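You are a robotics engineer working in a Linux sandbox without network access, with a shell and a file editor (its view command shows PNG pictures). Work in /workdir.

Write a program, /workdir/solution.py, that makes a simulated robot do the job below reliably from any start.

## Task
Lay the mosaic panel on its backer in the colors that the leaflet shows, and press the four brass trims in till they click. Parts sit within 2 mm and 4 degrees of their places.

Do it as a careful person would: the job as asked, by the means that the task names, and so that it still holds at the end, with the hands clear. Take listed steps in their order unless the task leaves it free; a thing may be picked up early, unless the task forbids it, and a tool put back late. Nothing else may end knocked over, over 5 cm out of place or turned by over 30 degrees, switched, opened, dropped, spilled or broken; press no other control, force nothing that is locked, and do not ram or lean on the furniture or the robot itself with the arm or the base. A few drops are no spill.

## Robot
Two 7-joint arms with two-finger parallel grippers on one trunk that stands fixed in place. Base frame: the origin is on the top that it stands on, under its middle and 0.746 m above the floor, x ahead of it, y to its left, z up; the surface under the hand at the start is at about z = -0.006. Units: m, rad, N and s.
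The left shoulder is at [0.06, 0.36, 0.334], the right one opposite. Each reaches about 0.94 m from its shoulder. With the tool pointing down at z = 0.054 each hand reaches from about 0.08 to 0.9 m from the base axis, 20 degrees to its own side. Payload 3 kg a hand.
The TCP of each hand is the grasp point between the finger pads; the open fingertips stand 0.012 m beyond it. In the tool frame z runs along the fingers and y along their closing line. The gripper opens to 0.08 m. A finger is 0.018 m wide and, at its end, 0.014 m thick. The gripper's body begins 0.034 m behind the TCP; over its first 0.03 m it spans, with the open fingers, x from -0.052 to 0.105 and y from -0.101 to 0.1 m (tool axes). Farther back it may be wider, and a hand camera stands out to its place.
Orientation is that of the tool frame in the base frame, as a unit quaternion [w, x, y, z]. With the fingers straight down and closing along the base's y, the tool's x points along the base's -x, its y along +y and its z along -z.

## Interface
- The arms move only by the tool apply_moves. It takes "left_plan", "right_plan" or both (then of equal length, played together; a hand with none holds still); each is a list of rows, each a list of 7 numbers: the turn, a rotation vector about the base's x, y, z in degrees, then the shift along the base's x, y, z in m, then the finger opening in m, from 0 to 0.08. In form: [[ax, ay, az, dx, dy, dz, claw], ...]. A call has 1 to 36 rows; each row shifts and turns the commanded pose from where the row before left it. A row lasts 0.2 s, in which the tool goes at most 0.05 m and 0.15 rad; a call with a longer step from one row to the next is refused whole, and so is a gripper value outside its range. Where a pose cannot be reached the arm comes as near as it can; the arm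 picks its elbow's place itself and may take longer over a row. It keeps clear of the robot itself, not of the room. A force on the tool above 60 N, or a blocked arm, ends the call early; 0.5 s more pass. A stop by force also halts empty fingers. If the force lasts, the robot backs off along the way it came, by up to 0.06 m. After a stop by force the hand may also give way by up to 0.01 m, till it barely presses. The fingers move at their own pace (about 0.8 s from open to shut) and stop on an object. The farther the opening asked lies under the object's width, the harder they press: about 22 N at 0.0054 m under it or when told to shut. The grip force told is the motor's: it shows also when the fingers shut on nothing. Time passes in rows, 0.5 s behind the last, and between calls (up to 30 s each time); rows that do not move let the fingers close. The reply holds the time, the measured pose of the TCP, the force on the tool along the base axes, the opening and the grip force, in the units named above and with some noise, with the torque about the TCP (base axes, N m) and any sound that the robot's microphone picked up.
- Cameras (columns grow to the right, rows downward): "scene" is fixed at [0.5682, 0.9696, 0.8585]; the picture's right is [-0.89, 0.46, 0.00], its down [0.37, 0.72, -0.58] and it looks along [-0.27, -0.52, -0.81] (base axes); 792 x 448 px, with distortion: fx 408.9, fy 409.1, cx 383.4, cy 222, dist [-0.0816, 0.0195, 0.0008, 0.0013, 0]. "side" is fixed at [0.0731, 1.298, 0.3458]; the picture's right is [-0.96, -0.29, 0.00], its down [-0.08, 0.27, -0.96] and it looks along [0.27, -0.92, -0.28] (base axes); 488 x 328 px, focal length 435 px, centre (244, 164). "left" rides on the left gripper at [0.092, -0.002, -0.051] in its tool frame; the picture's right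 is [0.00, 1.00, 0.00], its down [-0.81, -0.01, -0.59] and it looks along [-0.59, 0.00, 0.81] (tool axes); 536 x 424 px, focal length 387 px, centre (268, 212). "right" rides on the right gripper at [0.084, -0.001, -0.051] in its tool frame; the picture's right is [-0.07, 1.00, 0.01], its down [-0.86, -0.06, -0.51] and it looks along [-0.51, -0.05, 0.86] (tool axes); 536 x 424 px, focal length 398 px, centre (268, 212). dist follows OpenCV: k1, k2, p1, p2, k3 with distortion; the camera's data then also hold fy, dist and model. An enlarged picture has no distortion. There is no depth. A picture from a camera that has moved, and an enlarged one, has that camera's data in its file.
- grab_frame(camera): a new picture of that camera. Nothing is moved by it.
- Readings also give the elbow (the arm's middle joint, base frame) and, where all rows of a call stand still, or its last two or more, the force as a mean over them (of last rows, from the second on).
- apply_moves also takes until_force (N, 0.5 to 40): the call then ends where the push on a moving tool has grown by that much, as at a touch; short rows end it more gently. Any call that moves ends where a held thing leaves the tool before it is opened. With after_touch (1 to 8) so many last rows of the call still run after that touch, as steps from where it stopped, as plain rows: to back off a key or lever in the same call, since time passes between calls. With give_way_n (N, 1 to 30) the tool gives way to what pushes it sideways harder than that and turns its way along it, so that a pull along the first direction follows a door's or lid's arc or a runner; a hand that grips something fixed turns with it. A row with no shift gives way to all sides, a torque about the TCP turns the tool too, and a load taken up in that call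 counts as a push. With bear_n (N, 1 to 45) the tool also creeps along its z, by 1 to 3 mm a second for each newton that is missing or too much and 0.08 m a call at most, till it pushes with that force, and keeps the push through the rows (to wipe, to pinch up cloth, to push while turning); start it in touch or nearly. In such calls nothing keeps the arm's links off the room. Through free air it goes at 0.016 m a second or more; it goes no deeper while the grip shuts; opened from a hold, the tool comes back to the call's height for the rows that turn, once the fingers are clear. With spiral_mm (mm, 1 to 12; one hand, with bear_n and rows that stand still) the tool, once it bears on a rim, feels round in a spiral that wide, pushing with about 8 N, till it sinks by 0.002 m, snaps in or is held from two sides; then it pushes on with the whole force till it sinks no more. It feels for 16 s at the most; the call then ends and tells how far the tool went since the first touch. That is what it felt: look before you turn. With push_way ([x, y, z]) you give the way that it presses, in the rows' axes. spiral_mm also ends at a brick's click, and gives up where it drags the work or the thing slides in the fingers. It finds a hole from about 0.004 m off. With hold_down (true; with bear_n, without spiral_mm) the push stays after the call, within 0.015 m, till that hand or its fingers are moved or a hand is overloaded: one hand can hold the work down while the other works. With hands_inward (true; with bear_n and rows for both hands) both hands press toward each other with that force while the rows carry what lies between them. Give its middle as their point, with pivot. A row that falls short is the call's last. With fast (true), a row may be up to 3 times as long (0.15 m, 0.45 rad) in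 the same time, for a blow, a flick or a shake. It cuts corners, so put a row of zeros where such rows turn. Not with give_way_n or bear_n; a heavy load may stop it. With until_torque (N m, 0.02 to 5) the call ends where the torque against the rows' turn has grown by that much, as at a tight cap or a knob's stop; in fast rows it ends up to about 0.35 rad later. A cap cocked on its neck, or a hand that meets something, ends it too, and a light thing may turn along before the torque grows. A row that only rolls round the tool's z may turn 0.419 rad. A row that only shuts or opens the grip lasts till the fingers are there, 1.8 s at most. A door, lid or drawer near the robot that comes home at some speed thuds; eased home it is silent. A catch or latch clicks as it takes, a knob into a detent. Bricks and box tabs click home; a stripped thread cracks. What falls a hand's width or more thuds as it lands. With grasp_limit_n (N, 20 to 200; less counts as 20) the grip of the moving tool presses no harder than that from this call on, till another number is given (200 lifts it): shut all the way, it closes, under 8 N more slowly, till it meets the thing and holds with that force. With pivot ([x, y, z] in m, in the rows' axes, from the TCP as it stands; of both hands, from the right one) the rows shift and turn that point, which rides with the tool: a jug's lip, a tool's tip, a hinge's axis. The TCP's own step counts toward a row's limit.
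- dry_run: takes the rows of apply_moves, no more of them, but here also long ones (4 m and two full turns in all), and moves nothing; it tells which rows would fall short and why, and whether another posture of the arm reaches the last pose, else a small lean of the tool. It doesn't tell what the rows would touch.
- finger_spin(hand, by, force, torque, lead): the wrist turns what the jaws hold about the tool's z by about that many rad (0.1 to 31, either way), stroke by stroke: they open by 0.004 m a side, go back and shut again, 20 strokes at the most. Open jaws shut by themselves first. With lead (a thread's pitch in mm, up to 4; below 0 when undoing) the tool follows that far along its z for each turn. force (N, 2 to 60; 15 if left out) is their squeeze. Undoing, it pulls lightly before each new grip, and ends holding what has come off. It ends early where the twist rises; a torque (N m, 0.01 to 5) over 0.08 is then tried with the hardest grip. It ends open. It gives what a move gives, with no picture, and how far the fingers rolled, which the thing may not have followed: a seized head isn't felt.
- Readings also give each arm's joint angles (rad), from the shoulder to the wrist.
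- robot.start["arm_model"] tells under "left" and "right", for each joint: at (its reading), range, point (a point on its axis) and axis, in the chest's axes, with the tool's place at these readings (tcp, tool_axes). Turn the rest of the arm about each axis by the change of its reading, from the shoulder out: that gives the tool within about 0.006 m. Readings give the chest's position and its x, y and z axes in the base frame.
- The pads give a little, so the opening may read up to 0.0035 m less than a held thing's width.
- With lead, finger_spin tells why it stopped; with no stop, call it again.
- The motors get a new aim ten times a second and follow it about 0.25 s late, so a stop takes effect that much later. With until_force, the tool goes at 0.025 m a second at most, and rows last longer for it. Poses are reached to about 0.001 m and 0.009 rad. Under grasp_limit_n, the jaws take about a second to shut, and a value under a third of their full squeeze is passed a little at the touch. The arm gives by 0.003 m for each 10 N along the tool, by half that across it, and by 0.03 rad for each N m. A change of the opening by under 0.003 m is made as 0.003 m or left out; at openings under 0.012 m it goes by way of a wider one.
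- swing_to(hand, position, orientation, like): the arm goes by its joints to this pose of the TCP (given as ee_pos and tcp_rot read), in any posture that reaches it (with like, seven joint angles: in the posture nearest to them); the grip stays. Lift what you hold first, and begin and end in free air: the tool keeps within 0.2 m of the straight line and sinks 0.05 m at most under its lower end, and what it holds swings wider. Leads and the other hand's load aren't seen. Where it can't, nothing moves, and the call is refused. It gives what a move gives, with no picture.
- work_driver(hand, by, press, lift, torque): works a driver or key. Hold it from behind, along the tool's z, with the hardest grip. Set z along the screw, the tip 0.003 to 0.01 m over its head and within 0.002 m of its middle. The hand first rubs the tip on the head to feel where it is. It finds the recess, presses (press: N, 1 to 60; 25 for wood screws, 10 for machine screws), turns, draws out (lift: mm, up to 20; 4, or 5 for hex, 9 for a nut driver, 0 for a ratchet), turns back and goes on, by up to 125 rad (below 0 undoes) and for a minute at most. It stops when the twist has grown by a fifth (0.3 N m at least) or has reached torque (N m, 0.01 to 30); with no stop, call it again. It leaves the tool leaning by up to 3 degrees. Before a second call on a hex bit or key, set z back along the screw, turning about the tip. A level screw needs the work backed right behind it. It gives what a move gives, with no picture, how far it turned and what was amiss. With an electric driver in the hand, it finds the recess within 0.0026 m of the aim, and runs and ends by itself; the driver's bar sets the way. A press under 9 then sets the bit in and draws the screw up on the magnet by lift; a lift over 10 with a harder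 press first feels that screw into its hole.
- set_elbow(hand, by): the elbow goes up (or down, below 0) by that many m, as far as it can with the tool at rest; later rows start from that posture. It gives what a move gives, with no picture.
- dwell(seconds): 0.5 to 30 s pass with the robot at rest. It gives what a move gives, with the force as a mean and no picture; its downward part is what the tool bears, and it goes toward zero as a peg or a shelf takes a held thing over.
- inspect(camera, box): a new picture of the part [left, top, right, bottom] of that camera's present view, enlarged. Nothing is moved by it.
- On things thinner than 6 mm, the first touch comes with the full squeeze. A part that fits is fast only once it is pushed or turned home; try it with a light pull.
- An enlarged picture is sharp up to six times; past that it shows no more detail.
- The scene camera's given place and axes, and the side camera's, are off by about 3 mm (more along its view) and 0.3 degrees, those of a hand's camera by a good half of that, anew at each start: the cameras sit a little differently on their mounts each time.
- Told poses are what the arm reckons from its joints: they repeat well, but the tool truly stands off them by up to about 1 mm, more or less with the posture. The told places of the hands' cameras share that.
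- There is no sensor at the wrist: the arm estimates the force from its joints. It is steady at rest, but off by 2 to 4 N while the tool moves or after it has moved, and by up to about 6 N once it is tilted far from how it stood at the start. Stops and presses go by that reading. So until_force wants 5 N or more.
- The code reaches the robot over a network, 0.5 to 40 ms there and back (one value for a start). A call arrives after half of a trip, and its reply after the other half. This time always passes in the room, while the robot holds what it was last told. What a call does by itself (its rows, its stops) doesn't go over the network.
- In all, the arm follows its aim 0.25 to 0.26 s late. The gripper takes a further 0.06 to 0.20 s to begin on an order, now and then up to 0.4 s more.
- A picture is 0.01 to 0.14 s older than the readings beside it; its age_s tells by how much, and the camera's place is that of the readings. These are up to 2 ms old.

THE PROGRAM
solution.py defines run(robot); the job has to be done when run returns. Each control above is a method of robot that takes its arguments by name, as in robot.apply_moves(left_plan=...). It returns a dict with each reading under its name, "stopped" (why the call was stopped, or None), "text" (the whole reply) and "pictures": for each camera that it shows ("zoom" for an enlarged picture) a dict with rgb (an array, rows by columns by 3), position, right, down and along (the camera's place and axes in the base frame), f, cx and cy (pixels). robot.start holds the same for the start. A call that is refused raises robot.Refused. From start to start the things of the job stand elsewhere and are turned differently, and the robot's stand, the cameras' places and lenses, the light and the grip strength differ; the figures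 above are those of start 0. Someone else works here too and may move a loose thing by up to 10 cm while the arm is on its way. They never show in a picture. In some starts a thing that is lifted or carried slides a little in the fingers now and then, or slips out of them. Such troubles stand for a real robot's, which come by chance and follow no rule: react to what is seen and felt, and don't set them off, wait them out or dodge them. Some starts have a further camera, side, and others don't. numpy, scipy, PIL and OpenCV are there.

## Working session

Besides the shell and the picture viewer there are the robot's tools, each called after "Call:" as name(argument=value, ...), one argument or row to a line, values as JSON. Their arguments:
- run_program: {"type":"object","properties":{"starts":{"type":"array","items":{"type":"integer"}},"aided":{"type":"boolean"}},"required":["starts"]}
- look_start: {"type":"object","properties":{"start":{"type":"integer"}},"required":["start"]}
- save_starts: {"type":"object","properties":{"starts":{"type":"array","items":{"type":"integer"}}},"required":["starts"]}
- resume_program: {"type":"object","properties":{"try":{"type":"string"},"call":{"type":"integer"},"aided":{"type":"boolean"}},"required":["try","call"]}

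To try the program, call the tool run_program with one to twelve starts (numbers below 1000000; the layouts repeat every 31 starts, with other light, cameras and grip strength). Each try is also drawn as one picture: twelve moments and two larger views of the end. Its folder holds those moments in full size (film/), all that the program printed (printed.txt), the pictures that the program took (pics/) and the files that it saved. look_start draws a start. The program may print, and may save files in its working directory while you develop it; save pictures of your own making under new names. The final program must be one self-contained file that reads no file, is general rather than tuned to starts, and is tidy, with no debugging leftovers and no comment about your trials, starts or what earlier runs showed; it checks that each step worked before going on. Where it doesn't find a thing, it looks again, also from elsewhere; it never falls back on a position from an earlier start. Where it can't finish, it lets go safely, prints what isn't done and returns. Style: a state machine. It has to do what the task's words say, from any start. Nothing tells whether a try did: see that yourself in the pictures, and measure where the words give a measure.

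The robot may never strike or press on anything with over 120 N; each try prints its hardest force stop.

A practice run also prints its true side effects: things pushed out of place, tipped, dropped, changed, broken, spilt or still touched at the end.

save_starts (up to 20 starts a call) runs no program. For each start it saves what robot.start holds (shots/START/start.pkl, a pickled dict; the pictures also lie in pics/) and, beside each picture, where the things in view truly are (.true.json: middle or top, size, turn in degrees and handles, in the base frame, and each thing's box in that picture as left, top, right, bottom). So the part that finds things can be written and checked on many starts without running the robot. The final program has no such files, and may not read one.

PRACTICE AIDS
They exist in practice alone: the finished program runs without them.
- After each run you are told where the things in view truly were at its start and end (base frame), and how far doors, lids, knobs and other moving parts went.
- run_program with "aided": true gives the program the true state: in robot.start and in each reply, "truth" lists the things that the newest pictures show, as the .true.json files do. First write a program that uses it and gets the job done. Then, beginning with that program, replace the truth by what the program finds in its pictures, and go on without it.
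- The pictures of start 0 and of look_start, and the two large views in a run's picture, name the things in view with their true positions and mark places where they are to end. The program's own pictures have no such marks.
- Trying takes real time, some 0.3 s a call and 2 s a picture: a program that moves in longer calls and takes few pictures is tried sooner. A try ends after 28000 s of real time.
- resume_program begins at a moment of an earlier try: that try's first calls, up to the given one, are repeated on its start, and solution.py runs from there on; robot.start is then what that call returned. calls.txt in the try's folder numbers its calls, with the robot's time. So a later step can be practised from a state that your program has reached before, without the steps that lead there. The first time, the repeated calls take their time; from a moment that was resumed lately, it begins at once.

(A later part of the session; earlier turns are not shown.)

Call:
run_program(
  starts=[0,1,2,3,4,5],
  aided=true,
)

```text
start 0: the program ran to its end; ended at 703 s after 442 calls; force stops 0; side effects: none; picture: runs/028_start0/film.png
truly, at the start (base frame, m): ribbed backer middle [0.407, 0.365, 0.002], turned -104.0 degrees; long white tile middle [0.406, 0.744, -0.001], turned -88.0 degrees; short black tile middle [0.393, 0.149, -0.001], turned -87.0 degrees; medium brown tile middle [0.355, 0.728, -0.001], turned -113.0 degrees; medium green tile middle [0.308, 0.113, -0.001], turned -167.0 degrees; long brown tile middle [0.521, 0.712, -0.001], turned -98.0 degrees; short white tile middle [0.329, 0.187, -0.001], turned -112.0 degrees; short brown tile middle [0.293, 0.2, -0.001], turned -107.0 degrees; medium white tile middle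 [0.284, 0.774, -0.001], turned -117.0 degrees; long black tile middle [0.339, 0.613, -0.001], turned 76.0 degrees; long green tile middle [0.434, 0.134, -0.001], turned 85.0 degrees; medium black tile middle [0.386, 0.561, -0.001], turned -123.0 degrees; short brown tile middle [0.195, 0.235, -0.001], turned -92.0 degrees; medium brown tile middle [0.219, 0.587, -0.001], turned -118.0 degrees; short green tile middle [0.459, 0.668, -0.001], turned 121.0 degrees; long white tile middle [0.5, 0.593, -0.001], turned 94.0 degrees
truly, at the end (base frame, m): ribbed backer middle [0.377, 0.388, 0.002], turned -104.0 degrees; long white tile middle [0.406, 0.744, -0.001], turned -88.0 degrees; short black tile middle [0.393, 0.149, -0.001], turned -87.0 degrees; medium brown tile middle [0.409, 0.327, 0.014], turned -101.0 degrees; medium green tile middle [0.308, 0.113, -0.001], turned -167.0 degrees; long brown tile middle [0.521, 0.712, -0.001], turned -98.0 degrees; short white tile middle [0.329, 0.187, -0.001], turned -112.0 degrees; short brown tile middle [0.293, 0.2, -0.001], turned -107.0 degrees; medium white tile middle [0.284, 0.774, -0.001], turned -117.0 degrees; long black tile middle [0.339, 0.613, -0.001], turned 76.0 degrees; long green tile middle [0.434, 0.134, -0.001], turned 85.0 degrees; medium black tile middle [0.386, 0.561, -0.001], turned -123.0 degrees; short brown tile middle [0.195, 0.235, -0.001], turned -92.0 degrees; medium brown tile middle [0.219, 0.587, -0.001], turned -118.0 degrees; short green tile middle [0.459, 0.668, -0.001], turned 121.0 degrees; long white tile middle [0.5, 0.593, -0.001], turned 94.0 degrees
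15 679 choose: the fallen medium tile is out of reach; 690 choose: the fallen medium tile is out of reach; 703 Not done: white long tile of step 2, black short tile of

start 1: the program ran to its end; ended at 3858 s after 2413 calls; force stops 0; side effects: none; picture: runs/028_start1/film.png
truly, at the start (base frame, m): ribbed backer middle [0.355, -0.121, 0.002], turned -93.0 degrees; long white tile middle [0.436, 0.084, -0.001], turned 67.0 degrees; short black tile middle [0.35, -0.362, -0.001], turned -114.0 degrees; medium brown tile middle [0.46, 0.199, -0.001], turned -89.0 degrees; medium green tile middle [0.268, 0.26, -0.001], turned -86.0 degrees; long brown tile middle [0.416, -0.341, -0.001], turned -87.0 degrees; short white tile middle [0.236, -0.317, -0.001], turned -116.0 degrees; short brown tile middle [0.118, -0.206, -0.001], turned -141.0 degrees; medium white tile middle [0.131, 0.16, -0.001], turned -75.0 degrees; long black tile middle [0.273, 0.126, -0.001], turned 85.0 degrees; long green tile middle [0.392, 0.127, -0.001], turned -100.0 degrees; medium black tile middle [0.228, 0.127, -0.001], turned -100.0 degrees; short brown tile middle [0.285, -0.299, -0.001], turned -93.0 degrees; medium brown tile middle [0.347, 0.258, -0.001], turned -96.0 degrees; short green tile middle [0.386, 0.232, -0.001], turned -98.0 degrees; long white tile middle [0.318, 0.092, -0.001], turned -94.0 degrees
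truly, at the end (base frame, m): ribbed backer middle [0.323, -0.123, 0.002], turned -93.0 degrees; long white tile middle [0.436, 0.084, -0.001], turned 67.0 degrees; short black tile middle [0.376, -0.138, 0.011], turned -93.0 degrees; medium brown tile middle [0.46, 0.199, -0.001], turned -89.0 degrees; medium green tile middle [0.354, -0.048, 0.011], turned -93.0 degrees; long brown tile middle [0.349, -0.136, 0.011], turned -93.0 degrees; short white tile middle [0.346, -0.212, 0.011], turned -93.0 degrees; short brown tile middle [0.327, -0.034, 0.011], turned -93.0 degrees; medium white tile middle [0.325, -0.098, 0.011], turned -93.0 degrees; long black tile middle [0.32, -0.187, 0.011], turned 87.0 degrees; long green tile middle [0.311, 0.09, 0.005], turned -93.0 degrees; medium black tile middle [0.228, 0.127, -0.001], turned -100.0 degrees; short brown tile middle [0.292, -0.209, 0.011], turned -92.0 degrees; medium brown tile middle [0.373, -0.201, 0.011], turned -93.0 degrees; short green tile middle [0.386, 0.232, -0.001], turned -98.0 degrees; long white tile middle [0.38, -0.061, 0.011], turned -93.0 degrees
23 3609 pick: the long tile is not held as it should be; 3839 pick: the long tile is not held as it should be; 3858 Not done: green long tile of step 5, black medium tile

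start 2: the program ran to its end; ended at 1076 s after 757 calls; force stops 0; side effects: none; picture: runs/028_start2/film.png
truly, at the start (base frame, m): ribbed backer middle [0.361, 0.415, -0.002], turned -90.0 degrees; long white tile middle [0.277, 0.784, -0.005], turned 96.0 degrees; short black tile middle [0.312, 0.177, -0.005], turned -38.0 degrees; medium brown tile middle [0.37, 0.789, -0.005], turned -82.0 degrees; medium green tile middle [0.42, 0.807, -0.005], turned -89.0 degrees; long brown tile middle [0.147, 0.637, -0.005], turned -92.0 degrees; short white tile middle [0.376, 0.193, -0.005], turned -90.0 degrees; short brown tile middle [0.15, 0.227, -0.005], turned -105.0 degrees; medium white tile middle [0.12, 0.76, -0.005], turned -86.0 degrees; long black tile middle [0.426, 0.644, -0.005], turned -82.0 degrees; long green tile middle [0.224, 0.621, -0.005], turned -119.0 degrees; medium black tile middle [0.324, 0.801, -0.005], turned -84.0 degrees; short brown tile middle [0.264, 0.224, -0.005], turned -78.0 degrees; medium brown tile middle [0.352, 0.659, -0.005], turned 122.0 degrees; short green tile middle [0.417, 0.237, -0.005], turned -93.0 degrees; long white tile middle [0.293, 0.64, -0.005], turned -88.0 degrees
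truly, at the end (base frame, m): ribbed backer middle [0.337, 0.436, -0.002], turned -90.0 degrees; long white tile middle [0.277, 0.784, -0.005], turned 96.0 degrees; short black tile middle [0.391, 0.423, 0.007], turned 90.0 degrees; medium brown tile middle [0.37, 0.789, -0.005], turned -82.0 degrees; medium green tile middle [0.364, 0.513, 0.007], turned -90.0 degrees; long brown tile middle [0.364, 0.423, 0.007], turned -90.0 degrees; short white tile middle [0.365, 0.347, 0.007], turned -89.0 degrees; short brown tile middle [0.15, 0.227, -0.005], turned -105.0 degrees; medium white tile middle [0.337, 0.461, 0.007], turned -90.0 degrees; long black tile middle [0.338, 0.371, 0.007], turned -89.0 degrees; long green tile middle [0.224, 0.621, -0.005], turned -119.0 degrees; medium black tile middle [0.324, 0.801, -0.005], turned -84.0 degrees; short brown tile middle [0.336, 0.525, 0.007], turned -90.0 degrees; medium brown tile middle [0.392, 0.36, 0.007], turned 90.0 degrees; short green tile middle [0.417, 0.237, -0.005], turned -93.0 degrees; long white tile middle [0.391, 0.501, 0.007], turned -90.0 degrees
19 1055 choose: the fallen long tile is out of reach; 1065 choose: the fallen long tile is out of reach; 1076 Not done: black long tile of step 4, green long tile of

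start 3: the program ran to its end; ended at 2129 s after 1519 calls; force stops 0; side effects: none; picture: runs/028_start3/film.png
truly, at the start (base frame, m): ribbed backer middle [0.405, 0.46, 0.007], turned -95.0 degrees; long white tile middle [0.478, 0.691, 0.004], turned -102.0 degrees; short black tile middle [0.31, 0.257, 0.004], turned -93.0 degrees; medium brown tile middle [0.434, 0.813, 0.004], turned 100.0 degrees; medium green tile middle [0.514, 0.816, 0.004], turned -108.0 degrees; long brown tile middle [0.229, 0.674, 0.004], turned -111.0 degrees; short white tile middle [0.324, 0.789, 0.004], turned 107.0 degrees; short brown tile middle [0.261, 0.265, 0.004], turned -105.0 degrees; medium white tile middle [0.4, 0.244, 0.004], turned 91.0 degrees; long black tile middle [0.384, 0.835, 0.004], turned -94.0 degrees; long green tile middle [0.309, 0.689, 0.004], turned -105.0 degrees; medium black tile middle [0.155, 0.265, 0.004], turned -90.0 degrees; short brown tile middle [0.222, 0.83, 0.004], turned 50.0 degrees; medium brown tile middle [0.417, 0.669, 0.004], turned -99.0 degrees; short green tile middle [0.449, 0.231, 0.004], turned -103.0 degrees; long white tile middle [0.36, 0.708, 0.004], turned -100.0 degrees
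truly, at the end (base frame, m): ribbed backer middle [0.385, 0.482, 0.007], turned -95.0 degrees; long white tile middle [0.323, 0.419, 0.017], turned -95.0 degrees; short black tile middle [0.441, 0.464, 0.017], turned 85.0 degrees; medium brown tile middle [0.436, 0.396, 0.017], turned 85.0 degrees; medium green tile middle [0.421, 0.56, 0.017], turned -95.0 degrees; long brown tile middle [0.413, 0.466, 0.017], turned -95.0 degrees; short white tile middle [0.406, 0.385, 0.017], turned 85.0 degrees; short brown tile middle [0.349, 0.39, 0.017], turned -95.0 degrees; medium white tile middle [0.388, 0.508, 0.017], turned 85.0 degrees; long black tile middle [0.38, 0.414, 0.017], turned -95.0 degrees; long green tile middle [0.363, 0.552, 0.017], turned -95.0 degrees; medium black tile middle [0.355, 0.458, 0.017], turned 85.0 degrees; short brown tile middle [0.393, 0.576, 0.017], turned 85.0 degrees; medium brown tile middle [0.335, 0.568, 0.017], turned 85.0 degrees; short green tile middle [0.33, 0.5, 0.017], turned -94.0 degrees; long white tile middle [0.448, 0.545, 0.017], turned -95.0 degrees
23 2039 pick: the brass short trim is not where it was; 2118 pick: the brass short trim is not where it was; 2129 Not done: brass short trim of step 7, brass long trim o

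start 4: the program ran to its end; ended at 2342 s after 1588 calls; force stops 0; side effects: none; picture: runs/028_start4/film.png
truly, at the start (base frame, m): ribbed backer middle [0.372, -0.099, 0.0], turned -92.0 degrees; long white tile middle [0.383, 0.114, -0.003], turned -81.0 degrees; short black tile middle [0.452, 0.117, -0.003], turned -95.0 degrees; medium brown tile middle [0.275, 0.265, -0.003], turned -95.0 degrees; medium green tile middle [0.46, 0.316, -0.003], turned -98.0 degrees; long brown tile middle [0.168, 0.176, -0.003], turned -90.0 degrees; short white tile middle [0.283, -0.303, -0.003], turned -95.0 degrees; short brown tile middle [0.416, -0.289, -0.003], turned -95.0 degrees; medium white tile middle [0.384, 0.299, -0.003], turned -71.0 degrees; long black tile middle [0.228, 0.257, -0.003], turned 74.0 degrees; long green tile middle [0.286, 0.14, -0.003], turned -86.0 degrees; medium black tile middle [0.468, -0.306, -0.003], turned -77.0 degrees; short brown tile middle [0.234, -0.33, -0.003], turned -100.0 degrees; medium brown tile middle [0.232, 0.148, -0.003], turned -86.0 degrees; short green tile middle [0.35, -0.287, -0.003], turned 89.0 degrees; long white tile middle [0.34, 0.136, -0.003], turned -80.0 degrees
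truly, at the end (base frame, m): ribbed backer middle [0.374, -0.092, 0.0], turned -92.0 degrees; long white tile middle [0.39, 0.172, -0.003], turned -92.0 degrees; short black tile middle [0.427, -0.106, 0.009], turned -92.0 degrees; medium brown tile middle [0.275, 0.265, -0.003], turned -95.0 degrees; medium green tile middle [0.403, -0.019, 0.009], turned -92.0 degrees; long brown tile middle [0.401, -0.105, 0.009], turned -92.0 degrees; short white tile middle [0.397, -0.179, 0.009], turned -92.0 degrees; short brown tile middle [0.378, -0.006, 0.009], turned -92.0 degrees; medium white tile middle [0.376, -0.069, 0.009], turned -92.0 degrees; long black tile middle [0.372, -0.155, 0.009], turned 88.0 degrees; long green tile middle [0.351, -0.029, 0.009], turned -92.0 degrees; medium black tile middle [0.472, -0.314, -0.003], turned -79.0 degrees; short brown tile middle [0.234, -0.33, -0.003], turned -100.0 degrees; medium brown tile middle [0.424, -0.169, 0.009], turned -92.0 degrees; short green tile middle [0.382, -0.305, -0.003], turned 90.0 degrees; long white tile middle [0.429, -0.032, 0.009], turned -92.0 degrees
23 2258 pick: the black medium tile is not where it was; 2334 pick: the black medium tile is not where it was; 2342 Not done: black medium tile of step 5, brown short tile

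start 5: the program ran to its end; ended at 3582 s after 2248 calls; force stops 0; side effects: none; picture: runs/028_start5/film.png
truly, at the start (base frame, m): ribbed backer middle [0.375, 0.04, 0.005], turned -96.0 degrees; long white tile middle [0.511, 0.4, 0.002], turned 89.0 degrees; short black tile middle [0.323, -0.149, 0.002], turned -67.0 degrees; medium brown tile middle [0.309, -0.213, 0.002], turned -162.0 degrees; medium green tile middle [0.287, 0.423, 0.002], turned 83.0 degrees; long brown tile middle [0.223, 0.298, 0.002], turned -87.0 degrees; short white tile middle [0.368, -0.148, 0.002], turned -77.0 degrees; short brown tile middle [0.326, 0.344, 0.002], turned -67.0 degrees; medium white tile middle [0.401, 0.254, 0.002], turned 96.0 degrees; long black tile middle [0.233, 0.449, 0.002], turned -115.0 degrees; long green tile middle [0.261, 0.245, 0.002], turned -115.0 degrees; medium black tile middle [0.461, 0.361, 0.002], turned -110.0 degrees; short brown tile middle [0.192, -0.158, 0.002], turned -112.0 degrees; medium brown tile middle [0.267, -0.144, 0.002], turned 96.0 degrees; short green tile middle [0.433, -0.211, 0.002], turned -105.0 degrees; long white tile middle [0.347, 0.239, 0.002], turned -85.0 degrees
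truly, at the end (base frame, m): ribbed backer middle [0.364, 0.038, 0.005], turned -96.0 degrees; long white tile middle [0.511, 0.4, 0.002], turned 89.0 degrees; short black tile middle [0.414, 0.02, 0.013], turned -96.0 degrees; medium brown tile middle [0.309, -0.213, 0.002], turned -162.0 degrees; medium green tile middle [0.398, 0.107, 0.013], turned 83.0 degrees; long brown tile middle [0.389, 0.023, 0.013], turned -97.0 degrees; short white tile middle [0.38, -0.049, 0.013], turned -97.0 degrees; short brown tile middle [0.326, 0.344, 0.002], turned -67.0 degrees; medium white tile middle [0.354, 0.229, 0.008], turned 83.0 degrees; long black tile middle [0.358, -0.023, 0.013], turned -96.0 degrees; long green tile middle [0.15, 0.19, 0.002], turned -97.0 degrees; medium black tile middle [0.461, 0.361, 0.002], turned -110.0 degrees; short brown tile middle [0.374, 0.121, 0.013], turned -97.0 degrees; medium brown tile middle [0.407, -0.04, 0.013], turned 83.0 degrees; short green tile middle [0.433, -0.211, 0.002], turned -105.0 degrees; long white tile middle [0.423, 0.093, 0.013], turned -96.0 degrees
22 3338 pick: the medium tile is not held as it should be; 3564 pick: the medium tile is not held as it should be; 3582 Not done: white medium tile of step 4, green long tile
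```

```bash
cd /workdir && cat runs/028_start0/log.txt | cut -c1-170 | head -90
```

```text
   0.0 clear
   8.6 find
  26.2 scout
  41.1 gauge
    touch 9.6 over table, 11.5 over lowest
    backer [ 0.4067  0.365  -0.005 ] -104.28 deg scale 0.9235 [array([1.8, 2.1, 1.6]), array([-0.3,  1.5, -0.3])]
  97.8 survey
    parts 19 of 19, cpu 7.0
 128.5 CHOOSE left pick None long trim [0.285 0.381] [-0.095  0.294] lean 0 cost 3.4 cpu 11.5
 128.5 pick
    #25 box 0.94 d [-0.6  1.1  0. ] [-0.   0.   0.9]
    touch -0.5 over table, 5.5 over lowest
    width -0.4
 160.7 put
    REFUSED left [0.31  0.588 0.063] [-0.76  0.14 -0.15  2.89 -0.84  0.02 -2.82] it found no way there; nothing moved
    REFUSED left [0.34  0.529 0.06 ] [-0.5   0.16 -0.28  2.87 -1.17 -0.04 -2.84] it found no way there; nothing moved
    touch 1.4 over table, 7.6 over lowest
 173.2 CHOOSE left drag None None [0.407 0.365] [-0.034  0.023] lean 0 cost 0.9 cpu 0.8
 173.2 drag
    #26 backer 0.91 d [-0.5 -0.5 -0. ] 0.02 deg
    touch 14.3 over table, 7.6 over lowest
    #27 backer 0.91 d [ 3.3 -0.5 -0. ] -0.01 deg
 196.6 CHOOSE left pick black short tile of step 2 short tile [0.389 0.149] [0.032 0.215] lean 0 cost 0.7 cpu 0.2
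 196.6 pick
    #28 box 0.73 d [ 0.1 -0.2 -0. ] [ 0.  -0.  -0.3]
 201.2 CHOOSE left pick brown medium tile of step 2 medium tile [0.354 0.727] [ 0.053 -0.421] lean 0 cost 1.0 cpu 0.2
 201.2 pick
    #29 box 0.95 d [ 0.1 -0.1  0. ] [-0.  -0.  -0.3]
    touch -0.3 over table, 5.7 over lowest
    width -0.9
 214.9 place
    heard None | stopped injected drop
place: injected drop
 220.6 let_go
 223.8 regain
    #30 backer 0.89 d [0.3 0.  0. ] -0.02 deg
    #33 stray brown 67 0.68 (array([0.408, 0.327, 0.021]), 'yaw 79 tilt 2 h 9')
      true [0.409 0.327 0.019] -101.0 0
      true [0.219 0.587 0.004] -118.0 0
 257.9 survey
    parts 18 of 19, cpu 14.9
    #49 stray brown 67 0.33 (array([0.39 , 0.36 , 0.039]), 'yaw 171 tilt 31 h 21')
      true [0.409 0.327 0.019] -101.0 0
      true [0.219 0.587 0.004] -118.0 0
    #52 stray brown 67 0.50 (array([0.407, 0.325, 0.02 ]), 'yaw 79 tilt 3 h 9')
      true [0.409 0.327 0.019] -101.0 0
      true [0.219 0.587 0.004] -118.0 0
    #55 stray brown 67 0.00 None
      true [0.409 0.327 0.019] -101.0 0
      true [0.219 0.587 0.004] -118.0 0
    #58 stray brown 67 0.44 (array([0.202, 0.606, 0.011]), 'yaw 62 tilt 44 h 21')
      true [0.409 0.327 0.019] -101.0 0
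      true [0.219 0.587 0.004] -118.0 0
    #61 stray brown 67 0.44 (array([0.492, 0.711, 0.016]), 'yaw 85 tilt 27 h 21')
      true [0.409 0.327 0.019] -101.0 0
      true [0.219 0.587 0.004] -118.0 0
    #64 stray brown 67 0.00 None
      true [0.409 0.327 0.019] -101.0 0
      true [0.219 0.587 0.004] -118.0 0
    #67 stray brown 67 0.52 (array([0.501, 0.081, 0.019]), 'yaw 88 tilt 8 h 9')
      true [0.409 0.327 0.019] -101.0 0
      true [0.219 0.587 0.004] -118.0 0
    #70 stray brown 67 0.00 None
      true [0.409 0.327 0.019] -101.0 0
      true [0.219 0.587 0.004] -118.0 0
    #73 stray brown 67 0.70 (array([0.48 , 0.041, 0.025]), 'yaw 84 tilt 18 h 21')
      true [0.409 0.327 0.019] -101.0 0
      true [0.219 0.587 0.004] -118.0 0
 491.9 CHOOSE left shove None medium tile [0.48  0.041] [-0.014  0.001] lean 19 cost 0.7 cpu 6.8
 491.9 shove
shove: the fingers felt nothing under them
 519.8 let_go
 523.7 regain
    #74 backer 0.90 d [-0.2 -0.3 -0. ] -0.04 deg
    #77 stray brown 67 0.72 (array([0.501, 0.039, 0.02 ]), 'yaw 82 tilt 23 h 21')
      true [0.409 0.327 0.019] -101.0 0
      true [0.219 0.587 0.004] -118.0 0
choose: the fallen medium tile is out of reach
 552.4 let_go
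 564.1 regain
    #78 backer 0.91 d [ 0.2 -0.  -0. ] 0.03 deg
choose: the fallen medium tile is out of reach
 576.2 let_go
 586.6 regain
    #79 backer 0.90 d [-0. -0. -0.] -0.00 deg
choose: the fallen medium tile is out of reach
 588.4 let_go
 598.0 regain
    #80 backer 0.91 d [-0. -0. -0.] 0.00 deg
choose: the fallen medium tile is out of reach
```

```bash
cd /workdir && cat src/e_vision.py
```

```text
# --------------------------------------------------------------------------
# Vision
# --------------------------------------------------------------------------

FIXED = 1e-5                      # as a spread: the fit leaves this value as it is

# Lightness and two hues. The hues count more, as a glossy black tile can be just as light as the mat.
TONES = np.array([[0.6, 0.6, 0.6], [3.2, -3.2, 0.0], [0.8, 0.8, -1.6]]) / 110


def pick_pixels(image, pixels):
    """Bilinear look-up of an array of pixel positions."""
    at = (pixels - 0.5).astype(np.float32).reshape(-1, pixels.shape[-2], 2)
    found = cv2.remap(image, at, None, cv2.INTER_LINEAR, borderMode=cv2.BORDER_REPLICATE)
    return found.reshape(*pixels.shape[:-1], *image.shape[2:])


def camera_pose(picture):
    axes = np.stack([picture["right"], picture["down"], picture["along"]], 1)
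    return Pose(np.array(picture["position"], float), Rotation.from_matrix(axes).as_matrix())


class View:
    """A picture of a hand camera, with the camera's pose and the boxes that block its sight."""

    def __init__(self, picture, mount, blockers):
        self.rgb = picture["rgb"].astype(np.float32)
        self.tones = cv2.GaussianBlur(cv2.transform(self.rgb, TONES), (0, 0), 0.6)
        self.told = camera_pose(picture)
        self.pose = self.told * mount
        self.focal, self.centre = picture["f"], np.array([picture["cx"], picture["cy"]])
        self.shape = np.array(self.rgb.shape[1::-1])
        self.blockers = list(blockers)

    def project(self, points):
        local = self.pose.to_local(points)
        return self.centre + self.focal * local[..., :2] / np.maximum(local[..., 2:], 1e-3)

    def sees(self, points, blockers=()):
        pixels = self.project(points)
        seen = np.all((pixels > 3) & (pixels < self.shape - 3), -1)
        for box in (*self.blockers, *blockers):
            seen &= ~box.hides(self.pose.pos, points)
        return seen

    def colours(self, points):
        return pick_pixels(self.rgb, self.project(points))

    def usual_colour(self, points, blockers=()):
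        """The median colour of those of the points that are in sight, or None."""
        seen = self.sees(points, blockers)
        return np.median(self.colours(points)[seen], 0) + 1 if seen.sum() > 8 else None

    def greenness(self, points):
        """A picture that is 1 where it is as green as at the points, and 0 where it is grey or redder."""
        mat = self.usual_colour(points)
        rgb = np.log(cv2.GaussianBlur(self.rgb, (0, 0), 0.6) / (128 if mat is None else mat) + 0.1)
        return np.clip(1 + (rgb[..., 1] - rgb[..., 0]) / 0.2, 0, 1)


def pieces(start, end, length, trim, beside=((0, 0, 0),)):
    """A line, less trim at both ends, cut into pieces.

    Each is a row of its middle, its half vector and the offsets of four edges that run along it.
    """
    span = np.linalg.norm(end - start)
    way = (end - start) / span
    count = max(1, int(round((span - 2 * trim) / length)))
    half = (span - 2 * trim) / count / 2
    rows = np.tile(np.vstack([start, way * half, np.resize(beside, (4, 3))]), (count, 1, 1))
    rows[:, 0] += way * (trim + half * (2 * np.arange(count)[:, None] + 1))
    return rows


@dataclass
class Sightings:
    """Where pieces of a model's lines were found in a view."""
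    view: View
    points: np.ndarray       # in the model's frame
    ways: np.ndarray         # along the line, in the model's frame
    normals: np.ndarray      # across the line, in the picture
    pixels: np.ndarray
    weights: np.ndarray
    reach: np.ndarray        # how far it was looked for, in pixels

    def misses(self, points):
        return np.sum((self.view.project(points) - self.pixels) * self.normals, 1)

    def trust(self, misses):
        scatter = np.maximum(0.5, self.reach / 4)
        return self.weights / scatter ** 2 / (1 + (0.6 * misses / scatter) ** 2) ** 2


def sight(view, pose, lines, reach, blockers, scale=1.0, greenness=None):
    """Look across each piece of a model for its pattern of edges, whichever of their sides is the lighter.

    With greenness, only an edge counts that is greener on the right of its line.
    """
    ends = pose.to_world((lines[:, :1] + np.linspace(-1, 1, 7)[:, None] * lines[:, 1:2]) * scale)
    beside = pose.to_world((lines[:, :1] + lines[:, 2:]) * scale)
    seen = view.sees(np.concatenate([ends[:, ::6], beside], 1), blockers).all(1)
    if not seen.any():
        return None
    lines, ends = lines[seen], ends[seen]
    along = view.project(ends)
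    normals = (along[:, -1] - along[:, 0])[:, ::-1] * [1, -1]
    normals /= np.linalg.norm(normals, axis=1, keepdims=True) + 1e-9
    shifts = np.sum((view.project(beside[seen]) - along[:, 3:4]) * normals[:, None], 2)
    reach = np.clip(reach * view.focal / view.pose.to_local(ends[:, 3])[:, 2], 1.5, 30)

    span = np.ceil(reach.max() + np.abs(shifts).max()) + 4
    across = np.arange(-span - 0.75, span + 0.8, 0.5)[:, None] * normals[:, None, None]
    profile = pick_pixels(view.tones if greenness is None else greenness, along[:, :, None] + across).mean(1)
    steps = profile[:, :-3] - profile[:, 3:]
    contrast = np.linalg.norm(steps, axis=2) if greenness is None else np.maximum(steps, 0)
    offsets = np.arange(-np.ceil(reach.max()) - 1, np.ceil(reach.max()) + 1.1, 0.5)
    row = np.arange(len(lines))
    where = np.broadcast_arrays(row[:, None, None], 2 * (shifts[..., None] + offsets + span))
    response = ndimage.map_coordinates(contrast / (contrast + 0.3), where, order=1).mean(1)

    inner = response[:, 1:-1]
    peaks = (inner >= response[:, :-2]) & (inner > response[:, 2:]) & (np.abs(offsets[1:-1]) <= reach[:, None])
    best = np.argmax(peaks * inner * np.exp(-0.3 * (offsets[1:-1] / reach[:, None]) ** 2), 1) + 1
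    before, peak, after = response[row, best - 1], response[row, best], response[row, best + 1]
    found = offsets[best] + 0.25 * np.clip((after - before) / (2 * peak - before - after + 1e-9), -1, 1)
    weights = peaks.any(1) * peak ** 2 / (peak ** 2 + 0.13 ** 2)
    return Sightings(view, lines[:, 0], lines[:, 1], normals, along[:, 3] + found[:, None] * normals, weights, reach)


def fit_lines(look, misses, spread, reach):
    """Robust least squares for values that are expected within spread of zero.

    look(values, width) sights a model, in ever narrower bands; misses(values, sightings) compares it with them.
    Returns the values and, of the pieces last sighted, their middles, their ways and how well they agree (0 to 1).
    """
    values, stiffness, found = np.zeros(len(spread)), np.asarray(spread, float) ** -2, []
    for width in np.geomspace(reach, MM, 2 + int(np.ceil(1.5 * np.log2(reach / MM)))):
        found = [sightings for sightings in look(values, width) if sightings]
        if not found:
            return values, np.zeros((1, 3)), np.zeros((1, 3)), np.zeros(1)
        for _ in range(3):
            each = misses(values, found)
            now, weights = np.concatenate(each), np.concatenate([s.trust(m) for s, m in zip(found, each)])
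            slope = np.stack([np.concatenate(misses(values + 1e-5 * unit, found)) - now
                              for unit in np.eye(len(values))], 1) / 1e-5
            gram = slope.T @ (weights[:, None] * slope) + np.diag(stiffness)
            values = values - np.linalg.solve(gram, slope.T @ (weights * now) + stiffness * values)
    results = [(s.points, s.ways, s.weights * np.exp(-(m / np.maximum(1.2, 0.6 * s.reach)) ** 4))
               for s, m in zip(found, misses(values, found))]
    return values, *map(np.concatenate, zip(*results))


def fit_score(agreement, groups):
    """From 0 to 1: half of it tells how well all pieces agree, half how well the worst group of them does."""
    return float(agreement.mean() + min(agreement[group].mean() if group.any() else 0.5 for group in groups)) / 2


def backer_outline(eye, top_only):
    """Pieces of the backer's outline as an eye (given in the backer's frame) sees it, less the red mark."""
    edges = []
    for axis, side in itertools.product((0, 1), (-1, 1)):
        out = side * np.eye(3)[axis]
        way, half = np.cross(UP, out) * PLATE / 2, PLATE[axis] / 2
        profile = ((half - BEVEL, 0), (half, BEVEL), (half, PLATE[2] - BEVEL), (half - BEVEL, PLATE[2]),
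                   (FIELD[axis] / 2 + CHANNEL + RIB_CREST / 2, PLATE[2] + RIB_HIGH))
        far, high = max(profile[2 * top_only:], key=lambda corner: (corner[0] - eye @ out) / (eye[2] - corner[1]))
        edges.append(pieces(far * out + high * UP - way, far * out + high * UP + way, 5 * MM, 8 * MM))
    edges = np.concatenate(edges)
    return edges[(np.abs(edges[:, 0, 0]) > MARK / 2 + 5 * MM) | (edges[:, 0, 1] > 0)]


def rib_edges(slots, eye):
    """Pieces of the ribs that an eye (given in the backer's frame) sees from one side."""
    edges = []
    for start, end in np.pad(rib_lines(slots), ((0, 0), (0, 0), (0, 1)), constant_values=PLATE[2] + RIB_HIGH):
        out = np.cross(end - start, UP) / np.linalg.norm(end - start)
        slant = (eye - start) @ out / (eye - start)[2]
        if abs(slant) > 0.2:
            out *= np.sign(slant) / 2
            foot = out * RIB_THICK - RIB_HIGH * UP
            edges.append(pieces(start, end, 7 * MM, 2.5 * MM,
                                (foot, foot + RIB_WALL * UP, out * RIB_CREST, -out * RIB_CREST)))
    return np.concatenate(edges)


def box_edges(box, eye):
    """Pieces of the upper edges of a level box, with the lower ones that an eye can see."""
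    edges, size = [], box.size - 0.6 * BEVEL
    for axis, side in itertools.product((0, 1), (-1, 1)):
        out, way = side * box.pose.rot[:, axis], box.pose.rot[:, 1 - axis] * size[1 - axis] / 2
        rim = box.pose.pos + (out * size[axis] + UP * size[2]) / 2
        shows_side = (eye - rim) @ out > 0.15 * (eye - rim)[2]
        edges.append(pieces(rim - way, rim + way, max(4 * MM, size[1 - axis] / 9), 1.8 * MM,
                            (0 * UP, -size * UP * shows_side)))
    return np.concatenate(edges)


def sight_backer(view, backer, slots, width, blockers):
    """In a wide band, look for the backer's outline against the mat; in a narrow one, for its rim, ribs and parts."""
    eye = backer.pose.to_local(view.pose.pos) / backer.scale
    laid = [slot for slot in slots if slot.filled]
    hiding = [*blockers, *(backer.seat(slot).grown((MM / 2, MM / 2, -MM / 2)) for slot in laid)]
    if width > 1.7 * MM:
        lines, greenness = [backer_outline(eye, False)], view.greenness(backer.ring(12 * MM))
    else:
        lines, greenness = [backer_outline(eye, True)] + [rib_edges(slots, eye)] * bool(slots), None
        lines += [box_edges(slot.box, slot.box.pose.pos + UP) for slot in laid]
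    return sight(view, backer.pose, np.concatenate(lines), width, hiding, backer.scale, greenness)


def fit_backer(view, backer, slots, blockers, reach, spread):
    """Refine the backer on its edges, within spread (shift, height, yaw, scale). Also gives a score from 0 to 1."""
    shift, height, yaw, scale = spread

    def look(values, width):
        return [sight_backer(view, backer.changed(values), slots, width, blockers)]

    def misses(values, found):
        return [s.misses(backer.changed(values).to_world(s.points)) for s in found]

    values, _, ways, agreement = fit_lines(look, misses, [shift, shift, height, yaw, scale], reach)
    return backer.changed(values), fit_score(agreement, ways.T[:2] != 0)


def locate_backer(view, backer, slots, blockers):
    """The best fit of the backer in a close view. Its ribs show as sheaves of lines, so several starts are tried."""
    def fit(shift):
        return fit_backer(view, backer.changed([*shift, 0, 0, 0]), slots, blockers, 1.6 * MM, (2 * MM, MM, 0.01, FIXED))

    for steps in (range(-1, 2), range(-3, 4)):
        best = max(map(fit, itertools.product(np.multiply(steps, 2.2 * MM), repeat=2)), key=lambda result: result[1])
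        if best[1] > 0.84:
            break
    return best


def fit_box(views, box, reach, spread):
    """Refine a box on its edges, within spread (three shifts, three turns). Also gives a score from 0 to 1."""
    own = Box(flat_pose(0, 0, 0, 0), box.size)

    def look(values, width):
        at = box.pose.nudged(values)
        return [sight(view, at, box_edges(own, at.to_local(view.pose.pos)), width, []) for view in views]

    def misses(values, found):
        return [s.misses(box.pose.nudged(values).to_world(s.points)) for s in found]

    values, points, _, agreement = fit_lines(look, misses, spread, reach)
    sides = (points / (box.size - BEVEL)).T[:2]
    return Box(box.pose.nudged(values), box.size), fit_score(agreement, np.vstack([sides, -sides]) > 0.5)


def fit_held(view, box):
    """A part in the fingers and its score: at the depth at which it was gripped, unless it has clearly slid."""
    firm = fit_box([view], box, 6 * MM, (5 * MM, 0.4 * MM, 0.25 * MM, 0.003, 0.01, 0.005))
    guesses = [Box(box.pose.nudged([x * MM, 0, 0, 0, 0, 0]), box.size) for x in (0, -8, 8)]
    slid = max((fit_box([view], guess, 6 * MM, (5 * MM, MM, 3 * MM, 0.003, 0.1, 0.01)) for guess in guesses),
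               key=lambda fit: fit[1])
    return slid if slid[1] > firm[1] + 0.12 else firm


def rectangles(view, middle, radius, sizes, step, contrast, least):
    """Rectangles of the given sizes whose outlines show in the level plane through middle.

    Returns (score, key of the size, pose), the best first.
    """
    points = grid(Pose(middle, np.eye(3)), radius, radius, step)
    blur = 0.4 * step * view.focal / np.linalg.norm(view.pose.pos - middle)
    plan = pick_pixels(cv2.GaussianBlur(view.tones, (0, 0), blur), view.project(points))
    seen = view.sees(points).astype(np.float32)
    size, centre = len(plan), len(plan) // 2
    best = {key: np.zeros((2, size, size), np.float32) for key in sizes}
    for degrees in np.arange(0, 180, 2.5):
        warp = cv2.getRotationMatrix2D((centre, centre), degrees, 1)
        image = cv2.warpAffine(plan, warp, (size, size))
        valid = cv2.erode(cv2.warpAffine(seen, warp, (size, size)), np.ones((5, 5))) > 0.99
        steps = [cv2.blur(cv2.Sobel(image, -1, dx, 1 - dx, ksize=1), (5 - 4 * dx, 1 + 4 * dx)) for dx in (1, 0)]
        steps = [np.sqrt(cv2.transform(s * s, np.ones((1, 3)))) for s in steps]
        ends, sides = (np.clip(a - 0.5 * b, 0, None) ** 2 * valid for a, b in (steps, steps[::-1]))
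        ends, sides = ends / (ends + contrast ** 2), sides / (sides + contrast ** 2)
        for key, (length, width, _) in sizes.items():
            long, wide = round(length / step), round(width / step)
            end = cv2.blur(ends, (1, int(0.8 * wide) | 1))
            side = cv2.blur(sides, (int(0.9 * long) | 1, 1))
            four = [np.roll(end, long // 2, 1), np.roll(end, long // 2 - long, 1),
                    np.roll(side, wide // 2, 0), np.roll(side, wide // 2 - wide, 0)]
            crossing = cv2.dilate(end, np.ones((1, max(1, long - 9))))
            score = np.minimum.reduce(four) / 2 + sum(four) / 8 - 0.15 * crossing
            score[:, :long // 2] = score[:, -long // 2:] = 0
            score = cv2.warpAffine(score, warp, (size, size), flags=cv2.WARP_INVERSE_MAP | cv2.INTER_NEAREST)
            better = score > best[key][0]
            best[key][0][better], best[key][1][better] = score[better], np.radians(degrees)
    found = []
    for key, (score, yaw) in best.items():
        for row, column in np.argwhere((score > least) & (score >= ndimage.maximum_filter(score, 7))):
            found.append((float(score[row, column]), key, Pose(points[row, column], turn_z(float(yaw[row, column])))))
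    return sorted(found, key=lambda item: -item[0])


def aim_point(view, height):
    """Where the middle of the picture meets the level plane at that height."""
    way = view.pose.rot[:, 2]
    return view.pose.pos + way * (height - view.pose.pos[2]) / way[2]


def mark_contrast(view, backer):
    """How much redder the rim of the backer is at the place of the mark than beside it."""
    strip = grid(flat_pose(0, 3 * MM - PLATE[1] / 2, PLATE[2], 0), FIELD[0] / 2, 6 * MM, MM)
    red, green, blue = np.log(view.colours(backer.to_world(strip)) + 10).transpose(2, 0, 1)
    redness, x = (red - green - np.abs(green - blue) / 2).max(0), np.abs(strip[0, :, 0])
    return np.percentile(redness[x < 0.4 * MARK], 30) - np.percentile(redness[x > 0.6 * MARK], 70)


def mat_contrast(view, backer):
    """How much greener it is just outside the backer's rim than just inside, on the second worst of its sides."""
    outside, inside = (np.log(view.colours(backer.ring(by)) + 10) @ [-1, 1, 0] for by in (8 * MM, -6 * MM))
    return np.sort(np.median(outside - inside, 0))[1]


def find_backer(view, table, scales):
    """The backer in a view from high above, or None: a rectangle that is less green than the mat, with a red mark."""
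    sizes = {scale: PLATE * scale for scale in scales}
    for _, scale, pose in rectangles(view, aim_point(view, table + PLATE[2]), 0.4, sizes, 3.5 * MM, 0.5, 0.2)[:30]:
        guess = Backer(pose.raised(-PLATE[2]), scale)
        if view.sees(guess.ring(10 * MM)).mean() > 0.9 and mat_contrast(view, guess) > 0.05:
            backer, score = fit_backer(view, guess, [], [], 7 * MM, (0.01, FIXED, 0.05, FIXED + np.std(scales)))
            backer = max(backer, backer.changed([0, 0, 0, np.pi, 0]), key=lambda way: mark_contrast(view, way))
            if score > 0.5 and mark_contrast(view, backer) > 0.25:
                return backer
    return None


def calibrate(views, backer, spread):
    """A hand camera's true mount and the backer, from that camera's views of the backer out of several poses."""
    shift, height, yaw, scale = spread

    def mount(values):
        return Pose(values[5:8], turn(values[8:11]))

    def settle(values):
        for view, slack in zip(views, values[11:].reshape(-1, 6)):
            view.pose = (view.told * mount(values)).nudged(slack)
        return backer.changed(values)

    def look(values, width):
        at = settle(values)
        return [sight_backer(view, at, [], width, []) for view in views]

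    def misses(values, found):
        at = settle(values)
        return [s.misses(at.to_world(s.points)) for s in found]

    spread = ([shift, shift, height, yaw, scale] + [2.5 * MM] * 3 + [0.004] * 3
              + ([0.15 * MM] * 3 + [0.0005] * 3) * len(views))
    values, _, _, agreement = fit_lines(look, misses, spread, 12 * MM)
    if agreement.mean() < 0.6:
        raise Setback("the backer was not seen well enough to gauge the camera")
    return mount(values), settle(values)
```

```bash
cd /workdir && cat > lg.sh <<'E'
#!/bin/bash
# usage: lg.sh run [from] [to]  -- compact log
awk -v a=${2:-0} -v b=${3:-99999} '{ if ($1 ~ /^[0-9]+\.[0-9]$/) t=$1; if (t+0>=a && t+0<=b) print }' runs/$1/log.txt | grep -v "REFUSED\| regain$\| let_go$\| pick$\| place$\| seat$\| put$\| drag$\| fish$\| shove$" | sed 's/array(//; s/  */ /g' | cut -c1-130
E
chmod +x lg.sh; for s in 1 2 3 4 5; do echo "== $s"; grep -n "^[a-z_]*: " runs/028_start$s/log.txt | awk -F: '{print $2":"$3}' | uniq -c | head -20; done
```

```text
== 1
      1 put: injected drop
      1 place: injected drop
      1 fish: the medium tile was not caught
      1 place: injected drop
      3 fish: the medium tile was not caught
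      1 place: injected drop
      1 put: injected drop
      3 place: injected drop
     10 pick: the long tile is not held as it should be
== 2
      1 choose: there is no room to get at the next part or its place
      2 place: injected drop
      1 put: injected drop
      1 place: injected drop
     13 choose: the fallen long tile is out of reach
== 3
      1 put: injected drop
      1 pick: the medium tile is not held as it should be
      8 place: injected drop
      1 put: injected drop
      2 place: injected drop
      1 pick: the short trim is not held as it should be
      8 pick: the brass short trim is not where it was
== 4
      2 place: injected drop
      2 fish: the short tile was not caught
      1 pick: the long tile is not held as it should be
      2 place: injected drop
      2 pick: something lies under the fingers
      1 put: injected drop
      3 pick: something lies under the fingers
      1 pick: the black medium tile is not where it was
      6 pick: something lies under the fingers
      2 pick: the black medium tile is not where it was
== 5
      2 place: injected drop
      1 put: injected drop
      3 place: injected drop
      1 pick: the medium tile is not held as it should be
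      2 choose: there is no room to get at the next part or its place
      3 pick: the medium tile is not held as it should be
      1 choose: there is no room to get at the next part or its place
      4 pick: the medium tile is not held as it should be
      1 choose: there is no room to get at the next part or its place
      3 pick: the medium tile is not held as it should be
```

```bash
cd /workdir && cat dev.py && ./lg.sh 028_start1 | grep -n "stray\|true\|^[a-z_]*: \|fish\|shove" | head -70
```

```text
import glob,pickle,sys,time
exec(''.join(open(f).read() for f in sorted(glob.glob('/workdir/src/*.py'))))
np.set_printoptions(precision=4,suppress=True,linewidth=200)
I=Pose(np.zeros(3),np.eye(3))
def rpose(r,h):
    w,x,y,z=r[h+'_tcp_rot']; return Pose(np.array(r[h+'_ee_pos']),Rotation.from_quat([x,y,z,w]).as_matrix())
def load(d):
    D=pickle.load(open(d+'/data.pkl','rb')); V=[]
    for e in D['data']:
        h=e['hand']; t=rpose(e['reply'],h)
        v=View(e['pic'],I,[b.grown(0.003) for b in finger_boxes(t,e['reply'][h+'_gripper_width'])]); v.tag=e['tag']; v.hand=h; v.tool=t; V.append(v)
    return V,D['truth']
def draw(view,found=(),boxes=(),k=1):
    im=cv2.resize(view.rgb[:,:,::-1].astype(np.uint8),None,fx=k,fy=k,interpolation=cv2.INTER_CUBIC)
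    for s in found:
        if s.view is view:
            for p,w in zip(s.pixels,s.weights): cv2.circle(im,tuple(np.round((p*k-.5)*16).astype(int).tolist()),20,(0,int(255*w),int(255*(1-w))),-1,cv2.LINE_AA,4)
    for b in boxes:
        c=view.project(b.corners())*k-.5
        if np.abs(c).max()>5000: continue
        for i,j in itertools.combinations(range(8),2):
            if np.count_nonzero(CORNERS[i]+CORNERS[j])==2: cv2.line(im,tuple(np.round(c[i]*16).astype(int).tolist()),tuple(np.round(c[j]*16).astype(int).tolist()),(255,0,255),1,cv2.LINE_AA,4)
    return im
def mont(ims,cols,name='m1.png'):
    h=max(i.shape[0] for i in ims); w=max(i.shape[1] for i in ims)
    ims=[cv2.copyMakeBorder(i,0,h-i.shape[0],0,w-i.shape[1],0) for i in ims]
    while len(ims)%cols: ims.append(ims[0]*0)
    cv2.imwrite('/workdir/'+name,np.vstack([np.hstack(ims[i:i+cols]) for i in range(0,len(ims),cols)]))
RUNS=sorted(glob.glob('/workdir/runs/00[78]*'))
K={'s':'short tile','m':'medium tile','l':'long tile'}; C={'wh':'white','bl':'black','br':'brown','gr':'green'}
_w='lwh sbl mbr mgr lbr swh sbr mwh lbl lgr mbl sbr mbr sgr lwh'.split()
ROWS0=[[(K[w[0]],C[w[1:]]) for w in _w[3*i:3*i+3]] for i in range(5)]
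def loadcal(d):
    V,T=load(d); C=pickle.load(open('/workdir/cal.pkl','rb'))
    for v in V:
        if (d,v.hand) in C: v.pose=v.told*Pose(*C[d,v.hand][:2])
    c=C[d,'left']
    return V,T,Backer(Pose(*c[2:4]),c[4])
class Stub:
    def __init__(s,i): s.start=pickle.load(open(f'/workdir/shots/{i}/start.pkl','rb'))
def arms(i,foot=0.5):
    room=Room(); room.foot_x[:]=foot; r=Stub(i); A=[Arm(r,h,room) for h in HANDS]; A[0].other,A[1].other=A[1],A[0]; return A
def recs(d):
    R=pickle.load(open(f'/workdir/runs/{d}/rec.pkl','rb')); V=[]
    bx=lambda b: b and Box(Pose(b[0],b[1]),b[2])
    for n,e in enumerate(R):
        r=e['told'][1]
        v=View(dict(rgb=cv2.imdecode(e['rgb'],1),position=e['told'][0],right=r[:,0],down=r[:,1],along=r[:,2],f=e['f'],cx=e['c'][0],cy=e['c'][1]),I,[bx(b) for b in e['blockers']])
        v.pose=Pose(*e['pose']); v.n=n; v.state=e['state']; v.hand=e['hand']; v.tool=Pose(*e['tool']); v.load=bx(e['load']); v.t=e['t']; v.part=bx(e['part'])
        v.backer=e['backer'] and Backer(Pose(*e['backer'][:2]),e['backer'][2]); v.slots=make_slots(ROWS0); v.truth=e['truth']; v.mat_tint=e['mat_tint']
        for s,f in zip(v.slots,e['filled']): s.filled=f
        v.slot=None if e['slot'] is None else v.slots[e['slot']]
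        V.append(v)
    return V
14:put: injected drop
16: #26 stray brass 255 0.95 ([ 0.219, -0.122, 0.008]), 'yaw 86 tilt 2 h 16')
34:place: injected drop
36: #35 stray brown 72 0.77 ([ 0.344, -0.048, 0.02 ]), 'yaw 104 tilt 6 h 10')
37: true [0.46 0.199 0.005] -89.0 0
38: true [ 0.344 -0.048 0.02 ] -76.0 171
39: 323.5 CHOOSE right fish None medium tile [ 0.344 -0.048] [-0.014 0.137] lean 0 cost 0.6 cpu 0.8
40:fish: the medium tile was not caught
42: #39 stray brown 72 0.95 ([ 0.344, -0.048, 0.02 ]), 'yaw 104 tilt 8 h 10')
43: true [0.46 0.199 0.005] -89.0 0
44: true [ 0.344 -0.048 0.02 ] -76.0 171
45: 374.1 CHOOSE right shove None medium tile [ 0.344 -0.048] [-0.014 -0.003] lean 0 cost 0.1 cpu 1.2
48: #43 stray brown 72 0.74 ([ 0.332, -0.051, 0.021]), 'yaw 103 tilt 0 h 10')
49: true [0.46 0.199 0.005] -89.0 0
50: true [ 0.332 -0.051 0.021] -77.0 180
51: 424.5 CHOOSE right fish None medium tile [ 0.332 -0.051] [-0.002 0.14 ] lean 0 cost 0.4 cpu 0.4
53: #46 stray brown 72 0.96 ([0.33 , 0.089, 0.005]), 'yaw 87 tilt 2 h 10')
77:place: injected drop
79: #61 stray green 72 0.92 ([ 0.352, -0.044, 0.019]), 'yaw 87 tilt 4 h 10')
80: true [ 0.352 -0.044 0.019] -93.0 3
81: 646.8 CHOOSE right fish None medium tile [ 0.352 -0.044] [-0.022 0.133] lean 0 cost 0.5 cpu 0.8
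82:fish: the medium tile was not caught
84: #65 stray green 72 0.94 ([ 0.352, -0.045, 0.019]), 'yaw 87 tilt 4 h 10')
85: true [ 0.352 -0.045 0.019] -93.0 3
86: 698.1 CHOOSE right shove None medium tile [ 0.352 -0.045] [0.001 0.014] lean 0 cost 0.1 cpu 1.5
89: #69 stray green 72 0.94 ([ 0.352, -0.032, 0.019]), 'yaw 88 tilt 5 h 10')
90: true [ 0.353 -0.032 0.019] -92.0 4
91: 745.9 CHOOSE right fish None medium tile [ 0.352 -0.032] [-0.022 0.121] lean 0 cost 0.5 cpu 0.9
92:fish: the medium tile was not caught
94: #73 stray green 72 0.95 ([ 0.352, -0.032, 0.019]), 'yaw 88 tilt 5 h 10')
95: true [ 0.353 -0.032 0.019] -92.0 4
96: 797.6 CHOOSE right shove None medium tile [ 0.352 -0.032] [0.001 0.014] lean 0 cost 0.1 cpu 1.2
99: #77 stray green 72 0.92 ([ 0.354, -0.018, 0.02 ]), 'yaw 87 tilt 6 h 10')
100: true [ 0.354 -0.018 0.02 ] -93.0 6
101: 844.0 CHOOSE right fish None medium tile [ 0.354 -0.018] [-0.024 0.107] lean 0 cost 0.4 cpu 0.9
102:fish: the medium tile was not caught
104: #81 stray green 72 0.92 ([ 0.354, -0.019, 0.02 ]), 'yaw 87 tilt 6 h 10')
105: true [ 0.354 -0.019 0.02 ] -93.0 6
106: 894.1 CHOOSE right shove None medium tile [ 0.354 -0.019] [0.001 0.014] lean 0 cost 0.1 cpu 1.2
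109: #85 stray green 72 0.93 ([ 0.355, -0.005, 0.021]), 'yaw 87 tilt 2 h 10')
110: true [ 0.355 -0.005 0.021] -93.0 0
111: 939.2 CHOOSE right fish None medium tile [ 0.355 -0.005] [-0.025 0.094] lean 0 cost 0.4 cpu 0.6
113: #88 stray green 72 0.96 ([0.33 , 0.089, 0.005]), 'yaw 87 tilt 2 h 10')
114: true [0.33 0.089 0.005] -93.0 0
134:place: injected drop
136: #103 stray brown 97 0.88 ([ 0.319, -0.189, 0.017]), 'yaw 87 tilt 1 h 10')
137: true [ 0.319 -0.189 0.017] -92.0 0
138:1119.7 CHOOSE left fish None long tile [ 0.319 -0.189] [0.011 0.278] lean 0 cost 0.9 cpu 0.6
140: #106 stray brown 97 0.94 ([0.331, 0.088, 0.005]), 'yaw 88 tilt 4 h 10')
141: true [0.331 0.088 0.005] -92.0 0
155:put: injected drop
157: #113 stray white 47 0.95 ([ 0.355, -0.303, 0.005]), 'yaw 3 tilt 1 h 10')
158: true [ 0.355 -0.303 0.005] -177.0 0
180:place: injected drop
182: #122 stray white 72 0.96 ([ 0.3 , -0.048, 0.017]), 'yaw 87 tilt 4 h 10')
183: true [ 0.3 -0.048 0.017] -93.0 0
184:1390.2 CHOOSE right fish None medium tile [ 0.3 -0.048] [0.03 0.137] lean 0 cost 0.6 cpu 0.7
186: #125 stray white 72 0.93 ([0.331, 0.09 , 0.005]), 'yaw 87 tilt 4 h 10')
187: true [0.331 0.089 0.005] -93.0 0
201:place: injected drop
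203: #132 stray black 97 0.90 ([ 0.358, -0.083, 0.026]), 'yaw 76 tilt 3 h 10')
204: true [ 0.358 -0.084 0.027] 76.0 0
205:1530.3 CHOOSE right fish None long tile [ 0.358 -0.083] [-0.048 0.173] lean 0 cost 0.3 cpu 0.4
207: #135 stray black 97 0.91 ([0.311, 0.089, 0.005]), 'yaw 87 tilt 2 h 10')
208: true [0.311 0.089 0.005] 87.0 0
230:place: injected drop
232: #144 stray green 97 0.78 ([ 0.301, -0.043, 0.025]), 'yaw 86 tilt 5 h 23')
233: true [ 0.3 -0.042 0.026] -94.0 90
234:1690.3 CHOOSE right fish None long tile [ 0.301 -0.043] [0.009 0.132] lean 0 cost 0.4 cpu 0.4
236: #147 stray green 97 0.74 ([0.311, 0.089, 0.011]), 'yaw 87 tilt 9 h 23')
```

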